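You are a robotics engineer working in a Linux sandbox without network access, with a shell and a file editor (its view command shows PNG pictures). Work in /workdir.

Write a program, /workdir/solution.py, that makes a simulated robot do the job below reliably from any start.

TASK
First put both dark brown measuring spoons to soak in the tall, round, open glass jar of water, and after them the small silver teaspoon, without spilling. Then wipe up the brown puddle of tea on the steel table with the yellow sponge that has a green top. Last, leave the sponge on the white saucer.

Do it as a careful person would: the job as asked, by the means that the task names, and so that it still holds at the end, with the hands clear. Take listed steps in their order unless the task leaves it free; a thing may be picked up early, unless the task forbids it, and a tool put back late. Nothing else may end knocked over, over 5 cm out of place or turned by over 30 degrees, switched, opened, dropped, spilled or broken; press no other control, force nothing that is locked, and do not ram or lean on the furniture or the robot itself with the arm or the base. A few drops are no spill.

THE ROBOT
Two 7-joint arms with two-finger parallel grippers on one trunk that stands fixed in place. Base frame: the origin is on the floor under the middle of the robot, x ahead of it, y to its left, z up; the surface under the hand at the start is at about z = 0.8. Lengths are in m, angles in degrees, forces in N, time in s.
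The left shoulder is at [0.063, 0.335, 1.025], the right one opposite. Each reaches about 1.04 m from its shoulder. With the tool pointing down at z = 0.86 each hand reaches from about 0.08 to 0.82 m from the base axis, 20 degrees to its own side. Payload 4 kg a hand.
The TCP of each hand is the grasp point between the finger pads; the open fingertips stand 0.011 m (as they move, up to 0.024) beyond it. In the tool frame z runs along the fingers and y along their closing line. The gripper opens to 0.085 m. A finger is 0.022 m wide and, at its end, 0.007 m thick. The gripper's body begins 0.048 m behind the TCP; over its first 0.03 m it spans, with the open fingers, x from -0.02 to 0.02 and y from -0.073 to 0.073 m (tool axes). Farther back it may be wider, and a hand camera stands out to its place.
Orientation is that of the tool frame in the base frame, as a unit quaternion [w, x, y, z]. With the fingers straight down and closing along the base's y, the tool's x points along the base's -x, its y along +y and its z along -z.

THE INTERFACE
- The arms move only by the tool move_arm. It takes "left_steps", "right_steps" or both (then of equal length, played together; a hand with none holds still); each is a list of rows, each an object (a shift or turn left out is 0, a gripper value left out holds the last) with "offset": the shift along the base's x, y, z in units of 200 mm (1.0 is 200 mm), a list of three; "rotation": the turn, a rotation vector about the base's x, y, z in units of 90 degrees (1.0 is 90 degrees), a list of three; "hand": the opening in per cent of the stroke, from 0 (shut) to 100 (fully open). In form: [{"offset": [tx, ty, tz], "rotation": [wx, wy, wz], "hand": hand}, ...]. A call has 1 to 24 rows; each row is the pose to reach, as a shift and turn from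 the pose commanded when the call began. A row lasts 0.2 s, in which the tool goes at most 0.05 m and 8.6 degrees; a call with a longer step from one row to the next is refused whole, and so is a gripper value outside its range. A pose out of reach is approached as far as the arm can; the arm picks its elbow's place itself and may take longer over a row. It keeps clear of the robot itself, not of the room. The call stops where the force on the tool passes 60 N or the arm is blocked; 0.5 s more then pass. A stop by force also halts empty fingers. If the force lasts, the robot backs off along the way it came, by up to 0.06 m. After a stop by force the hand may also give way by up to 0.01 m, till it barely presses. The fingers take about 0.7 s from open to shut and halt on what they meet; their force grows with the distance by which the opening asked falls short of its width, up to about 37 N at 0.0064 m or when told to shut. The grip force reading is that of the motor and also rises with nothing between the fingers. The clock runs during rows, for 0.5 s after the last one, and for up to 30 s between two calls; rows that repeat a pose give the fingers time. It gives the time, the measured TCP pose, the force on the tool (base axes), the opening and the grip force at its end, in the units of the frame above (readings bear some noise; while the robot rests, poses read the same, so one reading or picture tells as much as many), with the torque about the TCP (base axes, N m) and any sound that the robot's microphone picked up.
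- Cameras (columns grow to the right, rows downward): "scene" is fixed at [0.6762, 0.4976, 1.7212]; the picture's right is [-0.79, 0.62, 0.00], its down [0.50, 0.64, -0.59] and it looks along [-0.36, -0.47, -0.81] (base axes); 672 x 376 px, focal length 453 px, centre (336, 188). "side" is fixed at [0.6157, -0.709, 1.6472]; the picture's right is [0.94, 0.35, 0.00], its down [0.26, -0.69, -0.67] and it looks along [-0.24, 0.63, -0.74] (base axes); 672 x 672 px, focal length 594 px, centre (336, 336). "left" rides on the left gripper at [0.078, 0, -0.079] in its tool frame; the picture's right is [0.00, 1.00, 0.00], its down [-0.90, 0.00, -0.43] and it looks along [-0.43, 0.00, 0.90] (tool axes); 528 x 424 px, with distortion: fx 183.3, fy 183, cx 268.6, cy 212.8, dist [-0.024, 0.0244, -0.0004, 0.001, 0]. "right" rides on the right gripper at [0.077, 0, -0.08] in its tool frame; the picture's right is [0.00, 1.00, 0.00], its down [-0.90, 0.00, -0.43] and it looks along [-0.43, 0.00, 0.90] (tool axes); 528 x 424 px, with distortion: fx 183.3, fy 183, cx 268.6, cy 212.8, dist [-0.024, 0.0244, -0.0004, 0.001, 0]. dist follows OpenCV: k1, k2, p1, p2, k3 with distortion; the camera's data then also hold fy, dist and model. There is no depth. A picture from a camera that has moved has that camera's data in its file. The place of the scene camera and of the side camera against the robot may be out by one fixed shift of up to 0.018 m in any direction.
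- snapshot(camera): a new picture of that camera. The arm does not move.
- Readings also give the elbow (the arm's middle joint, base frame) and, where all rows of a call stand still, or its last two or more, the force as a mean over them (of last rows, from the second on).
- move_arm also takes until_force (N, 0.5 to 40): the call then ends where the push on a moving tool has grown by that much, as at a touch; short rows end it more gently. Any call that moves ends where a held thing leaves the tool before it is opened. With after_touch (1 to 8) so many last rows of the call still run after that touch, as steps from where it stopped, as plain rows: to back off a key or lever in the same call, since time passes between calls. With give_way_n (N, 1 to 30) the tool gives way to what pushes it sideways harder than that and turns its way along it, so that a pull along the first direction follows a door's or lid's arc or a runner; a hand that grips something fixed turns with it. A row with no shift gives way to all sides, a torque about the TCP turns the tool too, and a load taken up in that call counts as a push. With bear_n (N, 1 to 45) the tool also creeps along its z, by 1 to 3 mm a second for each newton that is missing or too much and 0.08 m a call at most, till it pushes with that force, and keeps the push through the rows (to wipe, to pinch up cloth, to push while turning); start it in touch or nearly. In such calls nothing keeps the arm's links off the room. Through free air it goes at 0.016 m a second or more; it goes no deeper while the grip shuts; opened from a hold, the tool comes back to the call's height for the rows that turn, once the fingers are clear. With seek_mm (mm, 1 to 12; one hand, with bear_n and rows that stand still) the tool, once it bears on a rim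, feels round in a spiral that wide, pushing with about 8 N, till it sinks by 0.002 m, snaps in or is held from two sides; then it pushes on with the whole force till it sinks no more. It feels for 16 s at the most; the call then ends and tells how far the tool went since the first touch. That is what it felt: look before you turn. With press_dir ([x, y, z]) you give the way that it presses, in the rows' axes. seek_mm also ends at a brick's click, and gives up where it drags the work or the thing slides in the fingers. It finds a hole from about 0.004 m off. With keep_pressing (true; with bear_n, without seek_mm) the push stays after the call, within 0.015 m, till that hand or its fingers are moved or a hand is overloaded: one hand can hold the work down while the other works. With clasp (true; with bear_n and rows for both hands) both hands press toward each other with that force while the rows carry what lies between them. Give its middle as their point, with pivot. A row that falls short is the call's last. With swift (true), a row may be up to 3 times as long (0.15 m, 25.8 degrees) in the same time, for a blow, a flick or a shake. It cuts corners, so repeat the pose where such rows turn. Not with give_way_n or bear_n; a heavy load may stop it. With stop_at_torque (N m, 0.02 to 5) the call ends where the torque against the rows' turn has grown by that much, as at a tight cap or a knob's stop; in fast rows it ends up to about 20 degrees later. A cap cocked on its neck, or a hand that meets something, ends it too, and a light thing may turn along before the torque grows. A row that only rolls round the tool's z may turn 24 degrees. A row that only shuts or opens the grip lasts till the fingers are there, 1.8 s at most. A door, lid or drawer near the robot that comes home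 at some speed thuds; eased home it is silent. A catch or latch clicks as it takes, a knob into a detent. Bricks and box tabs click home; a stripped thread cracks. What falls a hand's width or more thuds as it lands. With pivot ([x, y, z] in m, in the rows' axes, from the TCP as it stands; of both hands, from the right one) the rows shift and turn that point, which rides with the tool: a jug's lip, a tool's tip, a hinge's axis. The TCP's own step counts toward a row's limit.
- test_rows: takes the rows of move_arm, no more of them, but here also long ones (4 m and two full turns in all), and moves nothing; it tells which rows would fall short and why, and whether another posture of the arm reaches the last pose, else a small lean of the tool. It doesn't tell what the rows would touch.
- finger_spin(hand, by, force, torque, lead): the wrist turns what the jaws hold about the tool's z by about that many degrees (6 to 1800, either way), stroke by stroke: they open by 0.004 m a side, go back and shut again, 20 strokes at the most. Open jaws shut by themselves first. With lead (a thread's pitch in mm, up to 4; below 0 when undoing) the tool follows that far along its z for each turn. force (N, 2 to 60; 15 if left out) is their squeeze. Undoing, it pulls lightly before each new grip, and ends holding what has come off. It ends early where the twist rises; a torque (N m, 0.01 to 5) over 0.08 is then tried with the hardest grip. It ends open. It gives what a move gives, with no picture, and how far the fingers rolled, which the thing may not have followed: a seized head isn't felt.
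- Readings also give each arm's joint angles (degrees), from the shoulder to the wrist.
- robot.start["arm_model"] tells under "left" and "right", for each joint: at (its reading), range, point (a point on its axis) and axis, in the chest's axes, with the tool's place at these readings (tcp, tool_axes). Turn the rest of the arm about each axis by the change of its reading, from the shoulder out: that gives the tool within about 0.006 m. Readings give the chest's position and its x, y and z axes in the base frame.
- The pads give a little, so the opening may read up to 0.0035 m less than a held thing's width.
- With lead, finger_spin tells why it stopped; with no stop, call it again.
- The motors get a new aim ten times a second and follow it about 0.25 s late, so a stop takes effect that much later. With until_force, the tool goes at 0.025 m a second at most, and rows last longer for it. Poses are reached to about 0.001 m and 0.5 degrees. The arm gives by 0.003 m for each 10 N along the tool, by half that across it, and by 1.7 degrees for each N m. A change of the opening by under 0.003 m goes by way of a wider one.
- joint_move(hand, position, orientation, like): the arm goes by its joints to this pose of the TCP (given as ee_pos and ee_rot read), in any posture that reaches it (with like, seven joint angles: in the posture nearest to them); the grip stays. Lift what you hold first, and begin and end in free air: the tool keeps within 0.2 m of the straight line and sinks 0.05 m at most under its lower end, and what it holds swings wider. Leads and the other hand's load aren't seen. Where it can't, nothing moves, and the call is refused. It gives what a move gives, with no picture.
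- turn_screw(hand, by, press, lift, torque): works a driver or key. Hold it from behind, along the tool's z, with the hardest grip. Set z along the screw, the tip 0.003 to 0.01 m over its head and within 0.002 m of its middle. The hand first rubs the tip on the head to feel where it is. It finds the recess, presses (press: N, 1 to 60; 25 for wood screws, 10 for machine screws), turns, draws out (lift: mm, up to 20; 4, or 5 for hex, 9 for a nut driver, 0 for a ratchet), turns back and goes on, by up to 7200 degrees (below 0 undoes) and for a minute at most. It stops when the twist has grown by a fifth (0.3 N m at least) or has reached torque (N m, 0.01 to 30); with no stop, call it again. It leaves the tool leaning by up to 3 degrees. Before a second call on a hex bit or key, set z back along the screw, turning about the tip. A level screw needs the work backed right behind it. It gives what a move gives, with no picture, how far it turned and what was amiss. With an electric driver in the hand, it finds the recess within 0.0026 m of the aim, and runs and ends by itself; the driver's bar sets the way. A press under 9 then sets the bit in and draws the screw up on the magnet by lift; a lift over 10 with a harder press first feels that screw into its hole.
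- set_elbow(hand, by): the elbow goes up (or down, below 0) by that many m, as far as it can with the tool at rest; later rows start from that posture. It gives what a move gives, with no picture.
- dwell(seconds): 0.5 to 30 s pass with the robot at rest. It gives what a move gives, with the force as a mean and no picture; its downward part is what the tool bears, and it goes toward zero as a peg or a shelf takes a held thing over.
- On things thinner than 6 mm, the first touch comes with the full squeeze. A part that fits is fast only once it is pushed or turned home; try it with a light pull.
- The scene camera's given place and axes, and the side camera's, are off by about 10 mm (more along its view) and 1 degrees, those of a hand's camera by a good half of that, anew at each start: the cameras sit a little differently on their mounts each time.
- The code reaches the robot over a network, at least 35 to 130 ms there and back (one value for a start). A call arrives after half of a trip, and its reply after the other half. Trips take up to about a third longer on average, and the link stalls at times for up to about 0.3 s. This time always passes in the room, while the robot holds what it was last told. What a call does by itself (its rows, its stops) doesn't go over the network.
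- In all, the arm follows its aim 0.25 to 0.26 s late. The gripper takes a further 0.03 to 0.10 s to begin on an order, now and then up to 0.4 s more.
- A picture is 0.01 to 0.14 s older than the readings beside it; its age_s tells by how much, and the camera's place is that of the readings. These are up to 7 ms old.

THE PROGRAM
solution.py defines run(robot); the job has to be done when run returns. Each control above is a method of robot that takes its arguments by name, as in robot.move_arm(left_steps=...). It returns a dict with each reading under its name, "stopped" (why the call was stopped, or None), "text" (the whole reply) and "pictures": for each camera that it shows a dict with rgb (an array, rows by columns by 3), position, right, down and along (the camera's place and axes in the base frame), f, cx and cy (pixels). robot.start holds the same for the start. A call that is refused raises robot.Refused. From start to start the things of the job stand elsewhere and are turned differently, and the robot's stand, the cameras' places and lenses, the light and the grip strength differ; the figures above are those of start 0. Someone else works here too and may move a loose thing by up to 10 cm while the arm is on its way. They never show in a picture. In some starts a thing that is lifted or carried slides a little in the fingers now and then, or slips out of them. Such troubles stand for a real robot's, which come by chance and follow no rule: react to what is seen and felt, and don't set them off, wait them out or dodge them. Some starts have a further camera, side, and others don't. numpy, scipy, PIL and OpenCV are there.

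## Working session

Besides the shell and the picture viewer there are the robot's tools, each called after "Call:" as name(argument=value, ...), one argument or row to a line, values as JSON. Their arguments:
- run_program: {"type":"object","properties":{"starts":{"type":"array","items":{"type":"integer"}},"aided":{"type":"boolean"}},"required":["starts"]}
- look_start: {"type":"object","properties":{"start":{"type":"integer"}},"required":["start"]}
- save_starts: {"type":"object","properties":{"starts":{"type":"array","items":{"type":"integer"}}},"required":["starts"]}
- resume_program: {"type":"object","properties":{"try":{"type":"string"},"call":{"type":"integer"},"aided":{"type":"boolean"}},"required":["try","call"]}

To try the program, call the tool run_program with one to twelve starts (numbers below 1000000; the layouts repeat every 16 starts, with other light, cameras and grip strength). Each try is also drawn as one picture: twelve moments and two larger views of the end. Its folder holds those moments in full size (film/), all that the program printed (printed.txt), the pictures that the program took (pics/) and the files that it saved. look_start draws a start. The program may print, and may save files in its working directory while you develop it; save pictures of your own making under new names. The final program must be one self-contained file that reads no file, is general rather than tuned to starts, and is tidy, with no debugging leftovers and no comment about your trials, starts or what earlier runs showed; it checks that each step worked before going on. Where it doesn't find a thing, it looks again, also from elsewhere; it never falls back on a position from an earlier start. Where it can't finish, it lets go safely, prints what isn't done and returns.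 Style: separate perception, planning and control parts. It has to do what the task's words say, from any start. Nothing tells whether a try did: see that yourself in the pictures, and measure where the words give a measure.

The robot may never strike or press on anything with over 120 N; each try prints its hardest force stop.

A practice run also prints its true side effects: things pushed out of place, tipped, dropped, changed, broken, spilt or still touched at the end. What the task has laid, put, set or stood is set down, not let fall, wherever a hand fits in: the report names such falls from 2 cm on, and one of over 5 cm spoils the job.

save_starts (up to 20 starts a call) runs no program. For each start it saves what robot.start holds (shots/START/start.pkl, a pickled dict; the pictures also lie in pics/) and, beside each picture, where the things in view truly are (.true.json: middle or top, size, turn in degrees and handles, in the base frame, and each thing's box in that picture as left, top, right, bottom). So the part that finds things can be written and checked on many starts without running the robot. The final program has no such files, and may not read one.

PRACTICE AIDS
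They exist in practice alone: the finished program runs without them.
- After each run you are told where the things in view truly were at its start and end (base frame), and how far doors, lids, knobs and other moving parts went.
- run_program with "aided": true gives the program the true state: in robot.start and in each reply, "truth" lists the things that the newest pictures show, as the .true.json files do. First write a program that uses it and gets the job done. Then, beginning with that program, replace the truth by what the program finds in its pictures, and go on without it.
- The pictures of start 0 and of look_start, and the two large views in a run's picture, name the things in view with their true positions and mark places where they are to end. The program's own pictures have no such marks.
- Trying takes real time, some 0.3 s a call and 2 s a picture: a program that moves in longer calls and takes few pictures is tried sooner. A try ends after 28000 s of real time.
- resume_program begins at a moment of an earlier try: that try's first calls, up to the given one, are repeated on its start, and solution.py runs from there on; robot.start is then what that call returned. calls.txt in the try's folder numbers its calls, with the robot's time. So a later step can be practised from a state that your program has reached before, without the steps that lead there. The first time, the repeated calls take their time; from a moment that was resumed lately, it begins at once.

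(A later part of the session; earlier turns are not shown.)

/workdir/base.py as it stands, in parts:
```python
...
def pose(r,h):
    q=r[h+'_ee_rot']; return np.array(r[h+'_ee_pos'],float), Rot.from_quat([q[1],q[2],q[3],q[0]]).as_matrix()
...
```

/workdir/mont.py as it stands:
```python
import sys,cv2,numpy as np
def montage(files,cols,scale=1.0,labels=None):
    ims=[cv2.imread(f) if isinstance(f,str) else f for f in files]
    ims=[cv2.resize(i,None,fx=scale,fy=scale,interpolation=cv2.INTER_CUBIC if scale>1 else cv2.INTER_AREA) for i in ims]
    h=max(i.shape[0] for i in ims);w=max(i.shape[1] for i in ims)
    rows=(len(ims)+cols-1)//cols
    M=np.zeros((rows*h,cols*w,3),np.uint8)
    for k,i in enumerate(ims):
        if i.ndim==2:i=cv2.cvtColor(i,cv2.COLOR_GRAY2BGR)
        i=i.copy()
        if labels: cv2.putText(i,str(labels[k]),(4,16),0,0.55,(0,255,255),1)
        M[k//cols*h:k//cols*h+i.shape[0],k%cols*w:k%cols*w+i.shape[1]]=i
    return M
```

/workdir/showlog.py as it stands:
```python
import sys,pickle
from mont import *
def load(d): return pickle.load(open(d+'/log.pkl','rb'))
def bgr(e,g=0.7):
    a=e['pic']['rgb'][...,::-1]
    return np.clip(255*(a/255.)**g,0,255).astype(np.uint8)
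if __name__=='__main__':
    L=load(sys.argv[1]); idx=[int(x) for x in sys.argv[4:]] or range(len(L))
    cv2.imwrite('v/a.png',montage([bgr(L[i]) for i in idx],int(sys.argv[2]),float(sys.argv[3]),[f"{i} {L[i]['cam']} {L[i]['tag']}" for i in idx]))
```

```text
left [  0.225   0.382   0.91  180.      0.      0.   ] m -2 None [ 0.0002  0.002   0.0002  0.1145 -0.1145  0.1147] [33.6, -11.4, 45.0, 142.9, 11.1, 45.7, 3.1] [-17.  -7.  -0. 142.   0.  45.  17.] 28.9 66
left [ 2.25000e-01  3.84000e-01  1.00000e+00  1.80114e+02 -1.14000e-01
  1.15000e-01] m -2 None [-2.000e-04 -9.000e-04  1.400e-03 -2.000e-04 -2.292e-01  2.000e-04] [31.9, -22.7, 32.6, 129.3, 12.6, 70.2, -5.7] [-18. -16.  -0. 129.  -0.  68.  18.] 30.6 71
{'stopped': None, 'text': 'left hand would fall short: row 3 (row 3: joint 4 at its end (1 is at the shoulder); short by 0.105 m and 39.0 degrees; no clear posture reaches the last pose from here; it does with the tool turned by [0.0, -30.0, 0.0] degrees about the base axes)', 'left hand would fall short': 'row 3 (row 3: joint 4 at its end (1 is at the shoulder); short by 0.105 m and 39.0 degrees; no clear posture reaches the last pose from here; it does with the tool turned by [0.0, -30.0, 0.0] degrees about the base axes)', 'truth': [{'name': 'measuring spoon', 'centre': [0.373, 0.199, 0.803], 'size': [0.19, 0.039, 0.022], 'yaw': 0.0, 'tilt': 6, 'foot_top_z': [0.782, 0.824]}, {'name': 'glass storage jar', 'centre': [0.619, 0.288, 0.882], 'size': [0.1, 0.1, 0.164], 'yaw': 142.0, 'tilt': 0, 'foot_top_z': [0.8, 0.964]}, {'name': 'measuring spoon', 'centre': [0.37, 0.128, 0.803], 'size': [0.19, 0.039, 0.022], 'yaw': 0.0, 'tilt': 6, 'foot_top_z': [0.782, 0.824]}, {'name': 'teaspoon', 'centre': [0.302, 0.382, 0.807], 'size': [0.14, 0.029, 0.014], 'yaw': -36.0, 'tilt':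 0, 'foot_top_z': [0.8, 0.814], 'handles': [[0.286, 0.393, 0.807]]}, {'name': 'sponge', 'centre': [0.282, -0.172, 0.816], 'corners': [[0.317, -0.213, 0.803], [0.307, -0.124, 0.817], [0.247, -0.131, 0.803], [0.258, -0.22, 0.803]], 'top_z': 0.832}, {'name': 'saucer', 'centre': [0.314, -0.344, 0.81], 'size': [0.15, 0.148, 0.02], 'yaw': 3.0, 'tilt': 0, 'foot_top_z': [0.8, 0.82]}, {'name': 'soaking tub', 'centre': [0.407, 0.705, 0.847], 'size': [0.183, 0.272, 0.094], 'yaw': -89.0, 'tilt': 0, 'foot_top_z': [0.8, 0.894]}, {'name': 'rock sugar tub', 'centre': [0.65, -0.56, 0.835], 'size': [0.107, 0.107, 0.07], 'yaw': -87.0, 'tilt': 0, 'foot_top_z': [0.8, 0.87]}], 'pictures': {}}

start 7: the program ran to its end; ended at 33 s after 24 calls; force stops 0; side effects: none; picture: runs/007_start7/film.png
truly, at the start (base frame, m): measuring spoon middle [0.473, 0.149, 0.803], turned 0.0 degrees; glass storage jar middle [0.805, 0.2, 0.882], turned 140.0 degrees; measuring spoon middle [0.47, 0.078, 0.803], turned 0.0 degrees; teaspoon middle [0.458, 0.314, 0.807], turned 134.0 degrees; sponge middle [0.432, -0.153, 0.816]; saucer middle [0.521, -0.435, 0.81], turned -1.0 degrees
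truly, at the end (base frame, m): measuring spoon middle [0.473, 0.149, 0.803], turned 0.0 degrees; glass storage jar middle [0.805, 0.2, 0.882], turned 140.0 degrees; measuring spoon middle [0.47, 0.078, 0.803], turned 0.0 degrees; teaspoon middle [0.458, 0.314, 0.807], turned 134.0 degrees; sponge middle [0.432, -0.153, 0.816]; saucer middle [0.521, -0.435, 0.81], turned -1.0 degrees; soaking tub middle [0.507, 0.655, 0.847], turned -89.0 degrees
truly, parts that move: front handle of the herb box turns from 0 (shut) to 95 (open) degrees: 0 at the start, 0 to 0 on the way, 0 at the end
e+00 0.0e+00] m 29 None [ 0.0003  0.0005 -0.0005  0.1148 -0.2293 -0.1144] [46.0, 7.0, 12.9, 89.1, -1.4, 83.9, -33.1] [ 35.   7.   0.  89.  -0.  84. -35.] 22.4 39
left [  0.671   0.223   1.072 170.102 -15.      0.   ] m 29 None [-2.000e-04  6.000e-04 -8.000e-04 -1.782e-01  3.423e-01  9.250e-02] [19.2, 33.0, 19.3, 59.4, -12.3, 74.6, 7.6] [10. 32.  0. 59. -0. 73.  0.] 25.5 45
left [  0.636   0.229   1.018 170.102 -28.      0.   ] m 18 None [ 0.0003  0.0004  0.0008  0.0248 -0.1217  0.2467] [25.1, 21.5, 21.9, 93.1, -15.3, 39.4, 12.9] [10. 21.  0. 92. -0. 38.  0.] 27.1 48
left [  0.381   0.314   0.91  180.      0.      0.   ] m 18 None [-2.000e-04  2.000e-04  1.000e-04 -2.292e-01  2.000e-04 -1.146e-01] [25.8, 13.2, 27.6, 121.3, -8.1, 47.2, 7.0] [  3.  13.   0. 121.  -0.  47.  -3.] 30.8 55
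left [ 3.81000e-01  3.14000e-01  1.00000e+00  1.79771e+02  0.00000e+00
 -1.15000e-01] m 19 None [ 2.000e-04 -3.000e-04  8.000e-04 -1.144e-01 -2.291e-01 -7.000e-04] [28.0, 4.7, 27.5, 111.0, -2.3, 64.7, 0.6] [  3.   5.   0. 110.   0.  65.  -3.] 32.6 58
{'stopped': None, 'text': 'left hand would fall short: row 3 (row 3: joint 6 at its end (1 is at the shoulder); short by 0.263 m and 99.0 degrees; no clear posture reaches the last pose from here)', 'left hand would fall short': 'row 3 (row 3: joint 6 at its end (1 is at the shoulder); short by 0.263 m and 99.0 degrees; no clear posture reaches the last pose from here)', 'truth': [{'name': 'measuring spoon', 'centre': [0.473, 0.149, 0.803], 'size': [0.19, 0.039, 0.022], 'yaw': 0.0, 'tilt': 6, 'foot_top_z': [0.782, 0.824]}, {'name': 'glass storage jar', 'centre': [0.805, 0.2, 0.882], 'size': [0.1, 0.1, 0.164], 'yaw': 140.0, 'tilt': 0, 'foot_top_z': [0.8, 0.964]}, {'name': 'measuring spoon', 'centre': [0.47, 0.078, 0.803], 'size': [0.19, 0.039, 0.022], 'yaw': 0.0, 'tilt': 6, 'foot_top_z': [0.782, 0.824]}, {'name': 'teaspoon', 'centre': [0.458, 0.314, 0.807], 'size': [0.14, 0.029, 0.014], 'yaw': 134.0, 'tilt': 0, 'foot_top_z': [0.8, 0.814], 'handles': [[0.472, 0.3, 0.807]]}, {'name': 'sponge', 'centre': [0.432, -0.153, 0.816], 'corners': [[0.484, -0.141, 0.829], [0.441, -0.1, 0.803], [0.38, -0.166, 0.803], [0.423, -0.206, 0.817]], 'top_z': 0.832}, {'name': 'saucer', 'centre': [0.521, -0.435, 0.81], 'size': [0.15, 0.148, 0.02], 'yaw': -1.0, 'tilt': 0, 'foot_top_z': [0.8, 0.82]}, {'name': 'soaking tub', 'centre': [0.507, 0.655, 0.847], 'size': [0.183, 0.272, 0.094], 'yaw': -89.0, 'tilt': 0, 'foot_top_z': [0.8, 0.894]}], 'pictures': {}}

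start 8: the program ran to its end; ended at 32 s after 24 calls; force stops 0; side effects: none; picture: runs/007_start8/film.png
truly, at the start (base frame, m): measuring spoon middle [0.423, 0.199, 0.803], turned 0.0 degrees; glass storage jar middle [0.742, 0.368, 0.882], turned -103.0 degrees; measuring spoon middle [0.42, 0.128, 0.803], turned 0.0 degrees; teaspoon middle [0.361, 0.323, 0.807], turned 35.0 degrees; sponge middle [0.459, 0.033, 0.816]; saucer middle [0.488, -0.26, 0.81], turned 178.0 degrees
truly, at the end (base frame, m): measuring spoon middle [0.423, 0.199, 0.803], turned 0.0 degrees; glass storage jar middle [0.742, 0.368, 0.882], turned -103.0 degrees; measuring spoon middle [0.42, 0.128, 0.803], turned 0.0 degrees; teaspoon middle [0.361, 0.323, 0.807], turned 35.0 degrees; sponge middle [0.459, 0.033, 0.816]; saucer middle [0.488, -0.26, 0.81], turned 178.0 degrees; rock sugar tub middle [0.7, -0.56, 0.835], turned -87.0 degrees
truly, parts that move: front handle of the herb box turns from 0 (shut) to 95 (open) degrees: 0 at the start, 0 to 0 on the way, 0 at the end; front handle of the second large storage box turns from 0 (shut) to 95 (open) degrees: 0 at the start, 0 to 0 on the way, 0 at the end; front handle of the first large storage box turns from 0 (shut) to 95 (open) degrees: 0 at the start, 0 to 0 on the way, 0 at the end
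 19.2 40
left [3.6e-01 1.2e-01 1.1e+00 1.8e+02 0.0e+00 0.0e+00] m 29 None [-0.0007 -0.0008  0.0008 -0.2292  0.0007 -0.3438] [12.2, 9.0, -27.4, 87.7, 4.4, 84.5, -39.6] [ 35.   7.   0.  89.  -0.  84. -35.] 21.9 47
left [  0.606   0.36    1.072 183.189 -15.      0.   ] m 29 None [ 0.001   0.0016  0.001  -0.0914 -0.0557  0.1782] [-14.7, 22.8, -17.1, 75.9, 7.9, 67.2, -5.6] [-3. 22.  0. 77. -0. 67.  0.] 24.9 55
left [  0.571   0.358   1.018 183.189 -28.      0.   ] m 15 None [ 0.     -0.0011 -0.0003  0.2585  0.2029 -0.0917] [-17.0, 13.1, -17.0, 104.8, 8.4, 35.1, -7.7] [ -3.  12.   0. 105.  -0.  35.   0.] 26.3 59
left [  0.284   0.323   0.91  180.      0.      0.   ] m 5 None [-8.000e-04  1.000e-04  0.000e+00  1.146e-01 -3.438e-01  3.000e-04] [-20.2, 1.2, -21.8, 134.9, 0.6, 43.7, -2.1] [  2.   1.   0. 135.  -0.  44.  -2.] 30.1 67
left [  0.283   0.323   1.    180.115  -0.344   0.   ] m 4 None [ 0.0018 -0.0012 -0.0005 -0.1153 -0.      0.2288] [-20.8, -8.5, -18.9, 122.7, -3.2, 65.0, 3.4] [  2.  -9.  -0. 123.   0.  65.  -2.] 31.7 71
{'stopped': None, 'text': 'left hand would fall short: row 3 (row 3: joint 1, 6 at its end (1 is at the shoulder); short by 0.17 m and 63.0 degrees; no clear posture reaches the last pose from here)', 'left hand would fall short': 'row 3 (row 3: joint 1, 6 at its end (1 is at the shoulder); short by 0.17 m and 63.0 degrees; no clear posture reaches the last pose from here)', 'truth': [{'name': 'measuring spoon', 'centre': [0.423, 0.199, 0.803], 'size': [0.19, 0.039, 0.022], 'yaw': 0.0, 'tilt': 6, 'foot_top_z': [0.782, 0.824]}, {'name': 'glass storage jar', 'centre': [0.742, 0.368, 0.882], 'size': [0.1, 0.1, 0.164], 'yaw': -103.0, 'tilt': 0, 'foot_top_z': [0.8, 0.964]}, {'name': 'measuring spoon', 'centre': [0.42, 0.128, 0.803], 'size': [0.19, 0.039, 0.022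], 'yaw': 0.0, 'tilt': 6, 'foot_top_z': [0.782, 0.824]}, {'name': 'teaspoon', 'centre': [0.361, 0.323, 0.807], 'size': [0.14, 0.029, 0.014], 'yaw': 35.0, 'tilt': 0, 'foot_top_z': [0.8, 0.814], 'handles': [[0.345, 0.312, 0.807]]}, {'name': 'sponge', 'centre': [0.459, 0.033, 0.816], 'corners': [[0.513, 0.032, 0.803], [0.439, 0.083, 0.817], [0.405, 0.034, 0.803], [0.479, -0.017, 0.803]], 'top_z': 0.832}, {'name': 'saucer', 'centre': [0.488, -0.26, 0.81], 'size': [0.15, 0.148, 0.02], 'yaw': 178.0, 'tilt': 0, 'foot_top_z': [0.8, 0.82]}, {'name': 'rock sugar tub', 'centre': [0.7, -0.56, 0.835], 'size': [0.107, 0.107, 0.07], 'yaw': -87.0, 'tilt': 0, 'foot_top_z': [0.8, 0.87]}], 'pictures': {}}

start 9: the program ran to its end; ended at 31 s after 24 calls; force stops 0; side effects: none; picture: runs/007_start9/film.png
truly, at the start (base frame, m): measuring spoon middle [0.423, 0.249, 0.803], turned 0.0 degrees; glass storage jar middle [0.651, 0.35, 0.882], turned 20.0 degrees; measuring spoon middle [0.42, 0.178, 0.803], turned 0.0 degrees; teaspoon middle [0.371, 0.377, 0.807], turned 141.0 degrees; sponge middle [0.416, 0.035, 0.816]; saucer middle [0.641, -0.293, 0.81], turned 93.0 degrees
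truly, at the end (base frame, m): measuring spoon middle [0.423, 0.249, 0.803], turned 0.0 degrees; glass storage jar middle [0.651, 0.35, 0.882], turned 20.0 degrees; measuring spoon middle [0.42, 0.178, 0.803], turned 0.0 degrees; teaspoon middle [0.371, 0.377, 0.807], turned 141.0 degrees; sponge middle [0.416, 0.035, 0.816]; saucer middle [0.641, -0.293, 0.81], turned 93.0 degrees; rock sugar tub middle [0.7, -0.51, 0.835], turned -87.0 degrees; soaking tub middle [0.457, 0.755, 0.847], turned -89.0 degrees
truly, parts that move: front handle of the herb box turns from 0 (shut) to 95 (open) degrees: 0 at the start, 0 to 0 on the way, 0 at the end
.  84. -35.] 21.7 50
left [  0.515   0.345   1.072 181.938 -15.      0.   ] m 28 None [ 1.000e-04  2.000e-03 -3.000e-03 -6.900e-03 -1.698e-01  2.572e-01] [-34.4, 12.8, -39.5, 92.9, 10.4, 62.4, -9.0] [-2.  9.  0. 93. -0. 62. -0.] 24.3 57
left [  0.48    0.344   1.018 181.938 -28.      0.   ] m 13 None [ 2.000e-04 -0.000e+00  1.900e-03 -2.110e-02  3.424e-01 -1.181e-01] [-41.1, 1.4, -39.5, 117.8, 2.0, 33.4, -1.3] [ -2.   0.   0. 119.   0.  33.  -0.] 25.7 61
left [  0.294   0.377   0.91  180.      0.      0.   ] m 7 None [ 0.0007 -0.0017 -0.0017 -0.1149 -0.3439  0.1142] [-42.4, 4.2, -32.5, 132.7, 3.1, 43.4, 7.9] [-11.   3.   0. 133.   0.  44.  11.] 28.9 67
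left [ 2.95000e-01  3.75000e-01  1.00000e+00  1.79885e+02 -3.44000e-01
  1.14000e-01] m 6 None [-0.0012  0.0008  0.0012  0.1149 -0.2291 -0.1142] [-44.3, -7.1, -28.4, 120.9, -3.9, 64.9, 17.8] [-11.  -6.  -0. 122.  -0.  65.  11.] 30.6 72
{'stopped': None, 'text': 'left hand would fall short: row 3 (row 3: joint 1, 6 at its end (1 is at the shoulder); short by 0.191 m and 72.0 degrees; no clear posture reaches the last pose from here)', 'left hand would fall short': 'row 3 (row 3: joint 1, 6 at its end (1 is at the shoulder); short by 0.191 m and 72.0 degrees; no clear posture reaches the last pose from here)', 'truth': [{'name': 'measuring spoon', 'centre': [0.423, 0.249, 0.803], 'size': [0.19, 0.039, 0.022], 'yaw': 0.0, 'tilt': 6, 'foot_top_z': [0.782, 0.824]}, {'name': 'glass storage jar', 'centre': [0.651, 0.35, 0.882], 'size': [0.1, 0.1, 0.164], 'yaw': 20.0, 'tilt': 0, 'foot_top_z': [0.8, 0.964]}, {'name': 'measuring spoon', 'centre': [0.42, 0.178, 0.803], 'size': [0.19, 0.039, 0.022], 'yaw': 0.0, 'tilt': 6, 'foot_top_z': [0.782, 0.824]}, {'name': 'teaspoon', 'centre': [0.371, 0.377, 0.807], 'size': [0.14, 0.029, 0.014], 'yaw': 141.0, 'tilt': 0, 'foot_top_z': [0.8, 0.814], 'handles': [[0.386, 0.365, 0.807]]}, {'name': 'sponge', 'centre': [0.416, 0.035, 0.816], 'corners': [[0.467, 0.051, 0.803], [0.421, 0.089, 0.803], [0.365, 0.019, 0.829], [0.411, -0.019, 0.803]], 'top_z': 0.832}, {'name': 'saucer', 'centre': [0.641, -0.293, 0.81], 'size': [0.15, 0.148, 0.02], 'yaw': 93.0, 'tilt': 0, 'foot_top_z': [0.8, 0.82]}, {'name': 'rock sugar tub', 'centre': [0.7, -0.51, 0.835], 'size': [0.107, 0.107, 0.07], 'yaw': -87.0, 'tilt': 0, 'foot_top_z': [0.8, 0.87]}, {'name': 'soaking tub', 'centre': [0.457, 0.755, 0.847], 'size': [0.183, 0.272, 0.094], 'yaw': -89.0, 'tilt': 0, 'foot_top_z':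 [0.8, 0.894]}], 'pictures': {}}

start 10: the program ran to its end; ended at 31 s after 24 calls; force stops 0; side effects: none; picture: runs/007_start10/film.png
truly, at the start (base frame, m): measuring spoon middle [0.423, 0.199, 0.803], turned 0.0 degrees; glass storage jar middle [0.581, 0.08, 0.882], turned 170.0 degrees; measuring spoon middle [0.42, 0.128, 0.803], turned 0.0 degrees; teaspoon middle [0.434, 0.432, 0.807], turned 96.0 degrees; sponge middle [0.365, 0.003, 0.816]; saucer middle [0.526, -0.405, 0.81], turned -67.0 degrees
truly, at the end (base frame, m): measuring spoon middle [0.423, 0.199, 0.803], turned 0.0 degrees; glass storage jar middle [0.581, 0.08, 0.882], turned 170.0 degrees; measuring spoon middle [0.42, 0.128, 0.803], turned 0.0 degrees; teaspoon middle [0.434, 0.432, 0.807], turned 96.0 degrees; sponge middle [0.365, 0.003, 0.816]; saucer middle [0.526, -0.405, 0.81], turned -67.0 degrees; soaking tub middle [0.457, 0.705, 0.847], turned -89.0 degrees; rock sugar tub middle [0.7, -0.56, 0.835], turned -87.0 degrees
truly, parts that move: front handle of the herb box turns from 0 (shut) to 95 (open) degrees: 0 at the start, 0 to 0 on the way, 0 at the end
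00000e+00] m 29 None [-7.000e-04  1.400e-03 -1.000e-04  1.201e-01  1.658e-01 -5.940e-02] [11.4, 8.2, -16.2, 95.1, 3.0, 62.2, -2.7] [26.  8.  0. 96. -0. 62.  0.] 23.8 44
left [ 4.27000e-01  1.54000e-01  1.01800e+00  1.54366e+02 -2.80000e+01
  0.00000e+00] m 13 None [ 1.100e-03 -1.600e-03 -2.000e-04  2.123e-01  2.915e-01  2.816e-01] [9.0, -0.9, -16.0, 120.2, -1.3, 33.0, 1.2] [ 26.  -2.  -0. 121.  -0.  33.   0.] 25.3 47
left [  0.357   0.432   0.91  180.      0.      0.   ] m 13 None [-3.000e-04  5.000e-04 -8.000e-04 -3.438e-01 -3.000e-04  1.146e-01] [-11.5, 11.8, 9.4, 122.1, -2.8, 46.3, 22.9] [-19.  12.   0. 122.   0.  46.  19.] 29.1 53
left [ 3.57000e-01  4.32000e-01  1.00000e+00  1.79656e+02 -0.00000e+00
  1.15000e-01] m 18 None [-5.000e-04  2.000e-04  6.000e-04 -2.000e-04 -2.292e-01 -7.000e-04] [-10.6, 3.7, 9.5, 111.7, -0.8, 64.5, 20.7] [-19.   4.   0. 111.  -0.  65.  20.] 30.8 56
{'stopped': None, 'text': 'left hand would fall short: row 3 (row 3: joint 4, 6 at its end (1 is at the shoulder); short by 0.244 m and 91.0 degrees; no clear posture reaches the last pose from here)', 'left hand would fall short': 'row 3 (row 3: joint 4, 6 at its end (1 is at the shoulder); short by 0.244 m and 91.0 degrees; no clear posture reaches the last pose from here)', 'truth': [{'name': 'measuring spoon', 'centre': [0.423, 0.199, 0.803], 'size': [0.19, 0.039, 0.022], 'yaw': 0.0, 'tilt': 6, 'foot_top_z': [0.782, 0.824]}, {'name': 'glass storage jar', 'centre': [0.581, 0.08, 0.882], 'size': [0.1, 0.1, 0.164], 'yaw': 170.0, 'tilt': 0, 'foot_top_z': [0.8, 0.964]}, {'name': 'measuring spoon', 'centre': [0.42, 0.128, 0.803], 'size': [0.19, 0.039, 0.022], 'yaw': 0.0, 'tilt': 6, 'foot_top_z': [0.782, 0.824]}, {'name': 'teaspoon', 'centre': [0.434, 0.432, 0.807], 'size': [0.14, 0.029, 0.014],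 'yaw': 96.0, 'tilt': 0, 'foot_top_z': [0.8, 0.814], 'handles': [[0.436, 0.413, 0.807]]}, {'name': 'sponge', 'centre': [0.365, 0.003, 0.816], 'corners': [[0.411, -0.026, 0.829], [0.409, 0.034, 0.817], [0.319, 0.032, 0.803], [0.321, -0.028, 0.817]], 'top_z': 0.832}, {'name': 'saucer', 'centre': [0.526, -0.405, 0.81], 'size': [0.15, 0.148, 0.02], 'yaw': -67.0, 'tilt': 0, 'foot_top_z': [0.8, 0.82]}, {'name': 'soaking tub', 'centre': [0.457, 0.705, 0.847], 'size': [0.183, 0.272, 0.094], 'yaw': -89.0, 'tilt': 0, 'foot_top_z': [0.8, 0.894]}, {'name': 'rock sugar tub', 'centre': [0.7, -0.56, 0.835], 'size': [0.107, 0.107, 0.07], 'yaw': -87.0, 'tilt': 0, 'foot_top_z': [0.8, 0.87]}], 'pictures': {}}

start 11: the program ran to its end; ended at 31 s after 24 calls; force stops 0; side effects: none; picture: runs/007_start11/film.png
truly, at the start (base frame, m): measuring spoon middle [0.423, 0.149, 0.803], turned 0.0 degrees; glass storage jar middle [0.677, -0.038, 0.882], turned 152.0 degrees; measuring spoon middle [0.42, 0.078, 0.803], turned 0.0 degrees; teaspoon middle [0.4, 0.24, 0.807], turned 9.0 degrees; sponge middle [0.485, -0.171, 0.816]; saucer middle [0.65, -0.336, 0.81], turned 162.0 degrees
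truly, at the end (base frame, m): measuring spoon middle [0.423, 0.149, 0.803], turned 0.0 degrees; glass storage jar middle [0.677, -0.038, 0.882], turned 152.0 degrees; measuring spoon middle [0.42, 0.078, 0.803], turned 0.0 degrees; teaspoon middle [0.4, 0.24, 0.807], turned 9.0 degrees; sponge middle [0.485, -0.171, 0.816]; saucer middle [0.65, -0.336, 0.81], turned 162.0 degrees
truly, parts that move: front handle of the herb box turns from 0 (shut) to 95 (open) degrees: 0 at the start, 0 to 0 on the way, 0 at the end
 38.5, 95.3, -1.2, 83.1, 18.4] [-16.   3.   0.  94.   0.  84.  16.] 19.0 39
left [3.6e-01 1.2e-01 1.1e+00 1.8e+02 0.0e+00 0.0e+00] m 29 None [ 2.000e-04 -1.800e-03  1.300e-03 -2.292e-01  1.146e-01  2.000e-04] [49.7, 7.3, 17.2, 88.6, -2.2, 84.5, -32.2] [ 35.   7.   0.  89.  -0.  84. -35.] 21.6 45
left [ 5.60000e-01  3.20000e-02  1.07200e+00  1.49187e+02 -1.50000e+01
  0.00000e+00] m 29 None [ 0.002   0.0003 -0.001   0.1587  0.2824  0.2548] [37.0, 27.1, 11.4, 68.5, -6.5, 70.2, 4.5] [31. 27.  0. 69. -0. 70.  0.] 23.9 51
left [ 5.30000e-01  5.00000e-02  1.01800e+00  1.49187e+02 -2.80000e+01
  0.00000e+00] m 16 None [-7.000e-04  2.000e-04  2.000e-03  2.120e-01  1.594e-01 -4.264e-01] [39.3, 16.2, 10.7, 99.5, -5.0, 36.7, 4.2] [31. 16.  0. 99. -0. 36.  0.] 25.5 55
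left [  0.323   0.24    0.91  180.      0.      0.   ] m 13 None [-0.0005  0.0009 -0.0003  0.2287 -0.2287  0.2296] [38.4, 7.2, 22.3, 128.4, -4.1, 44.7, -13.5] [ 19.   8.   0. 127.  -0.  45. -19.] 29.1 63
left [  0.322   0.241   1.    180.229  -0.229   0.23 ] m 12 None [-0.0009 -0.0014  0.0004 -0.1155 -0.2293  0.1146] [39.7, -1.9, 20.5, 117.4, 0.6, 64.0, -19.6] [ 19.  -1.  -0. 117.  -0.  64. -19.] 30.7 68
{'stopped': None, 'text': 'left hand would fall short: row 3 (row 3: joint 1, 4, 6 at its end (1 is at the shoulder); short by 0.207 m and 77.0 degrees; no clear posture reaches the last pose from here)', 'left hand would fall short': 'row 3 (row 3: joint 1, 4, 6 at its end (1 is at the shoulder); short by 0.207 m and 77.0 degrees; no clear posture reaches the last pose from here)', 'truth': [{'name': 'measuring spoon', 'centre': [0.423, 0.149, 0.803], 'size': [0.19, 0.039, 0.022], 'yaw': 0.0, 'tilt': 6, 'foot_top_z': [0.782, 0.824]}, {'name': 'glass storage jar', 'centre': [0.677, -0.038, 0.882], 'size': [0.1, 0.1, 0.164], 'yaw': 152.0, 'tilt': 0, 'foot_top_z': [0.8, 0.964]}, {'name': 'measuring spoon', 'centre': [0.42, 0.078, 0.803], 'size': [0.19, 0.039, 0.022], 'yaw': 0.0, 'tilt': 6, 'foot_top_z': [0.782, 0.824]}, {'name': 'teaspoon', 'centre': [0.4, 0.24, 0.807], 'size': [0.14, 0.029, 0.014], 'yaw': 9.0, 'tilt': 0, 'foot_top_z': [0.8, 0.814], 'handles': [[0.381, 0.237, 0.807]]}, {'name': 'sponge', 'centre': [0.485, -0.171, 0.816], 'corners': [[0.53, -0.201, 0.803], [0.529, -0.141, 0.803], [0.44, -0.141, 0.817], [0.44, -0.201, 0.803]], 'top_z': 0.832}, {'name': 'saucer', 'centre': [0.65, -0.336, 0.81], 'size': [0.15, 0.148, 0.02], 'yaw': 162.0, 'tilt': 0, 'foot_top_z': [0.8, 0.82]}], 'pictures': {}}
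```

```bash
cd /workdir; python3 -c "
from showlog import *
from base import pose
np.set_printoptions(precision=4,suppress=True)
L=load('runs/007_start0')
for e in L:
    if e['cam'] in('left','right'):
        p,R=pose(e['read'],e['cam']); print(e['tag'],R.T@(e['pic']['position']-p),R.T@e['pic']['along'],e['pic']['age_s'])
ims=[];lab=[]
for s in (1,9):
    L=load(f'runs/007_start{s}')
    for i,e in enumerate(L):
        if e['cam'] in('left','right') and e['tag']!='start': ims.append(bgr(e)[:330]);lab.append(f'{s} {i} {e[\"tag\"]}')
    ims.append(ims[-1]*0);lab.append('')
cv2.imwrite('v/a.png',montage(ims,4,0.95,lab))
"
```

```text
start [ 0.077  -0.0001 -0.0796] [-0.4297  0.0002  0.903 ] 0.048
start [ 0.0777  0.0005 -0.0789] [-0.4298  0.      0.9029] 0.041
s [ 0.0774 -0.0001 -0.0796] [-0.4297  0.0002  0.9031] 0.042
s [ 0.0768 -0.0003 -0.0798] [-0.4299  0.0004  0.9029] 0.044
s [ 0.0765  0.0006 -0.08  ] [-0.4301 -0.0014  0.9027] 0.031
s [ 0.0782 -0.0003 -0.0795] [-0.4306 -0.0012  0.9024] 0.048
s [ 0.0792 -0.0003 -0.079 ] [-0.4309 -0.0016  0.9024] 0.038
s [ 0.0794 -0.0005 -0.0791] [-0.4311 -0.0007  0.9022] 0.018
s [ 0.0794 -0.0007 -0.0793] [-0.4302 -0.0006  0.9028] 0.039
jar [ 0.0793 -0.0006 -0.0792] [-0.4301 -0.001   0.9028] 0.033
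jar [ 0.0792 -0.0006 -0.079 ] [-0.4304 -0.0014  0.9026] 0.035
tea [ 0.079  -0.0006 -0.0794] [-0.4297 -0.0001  0.9029] 0.025
tea [ 0.0794 -0.0003 -0.079 ] [-0.433  -0.0016  0.9013] 0.026
```

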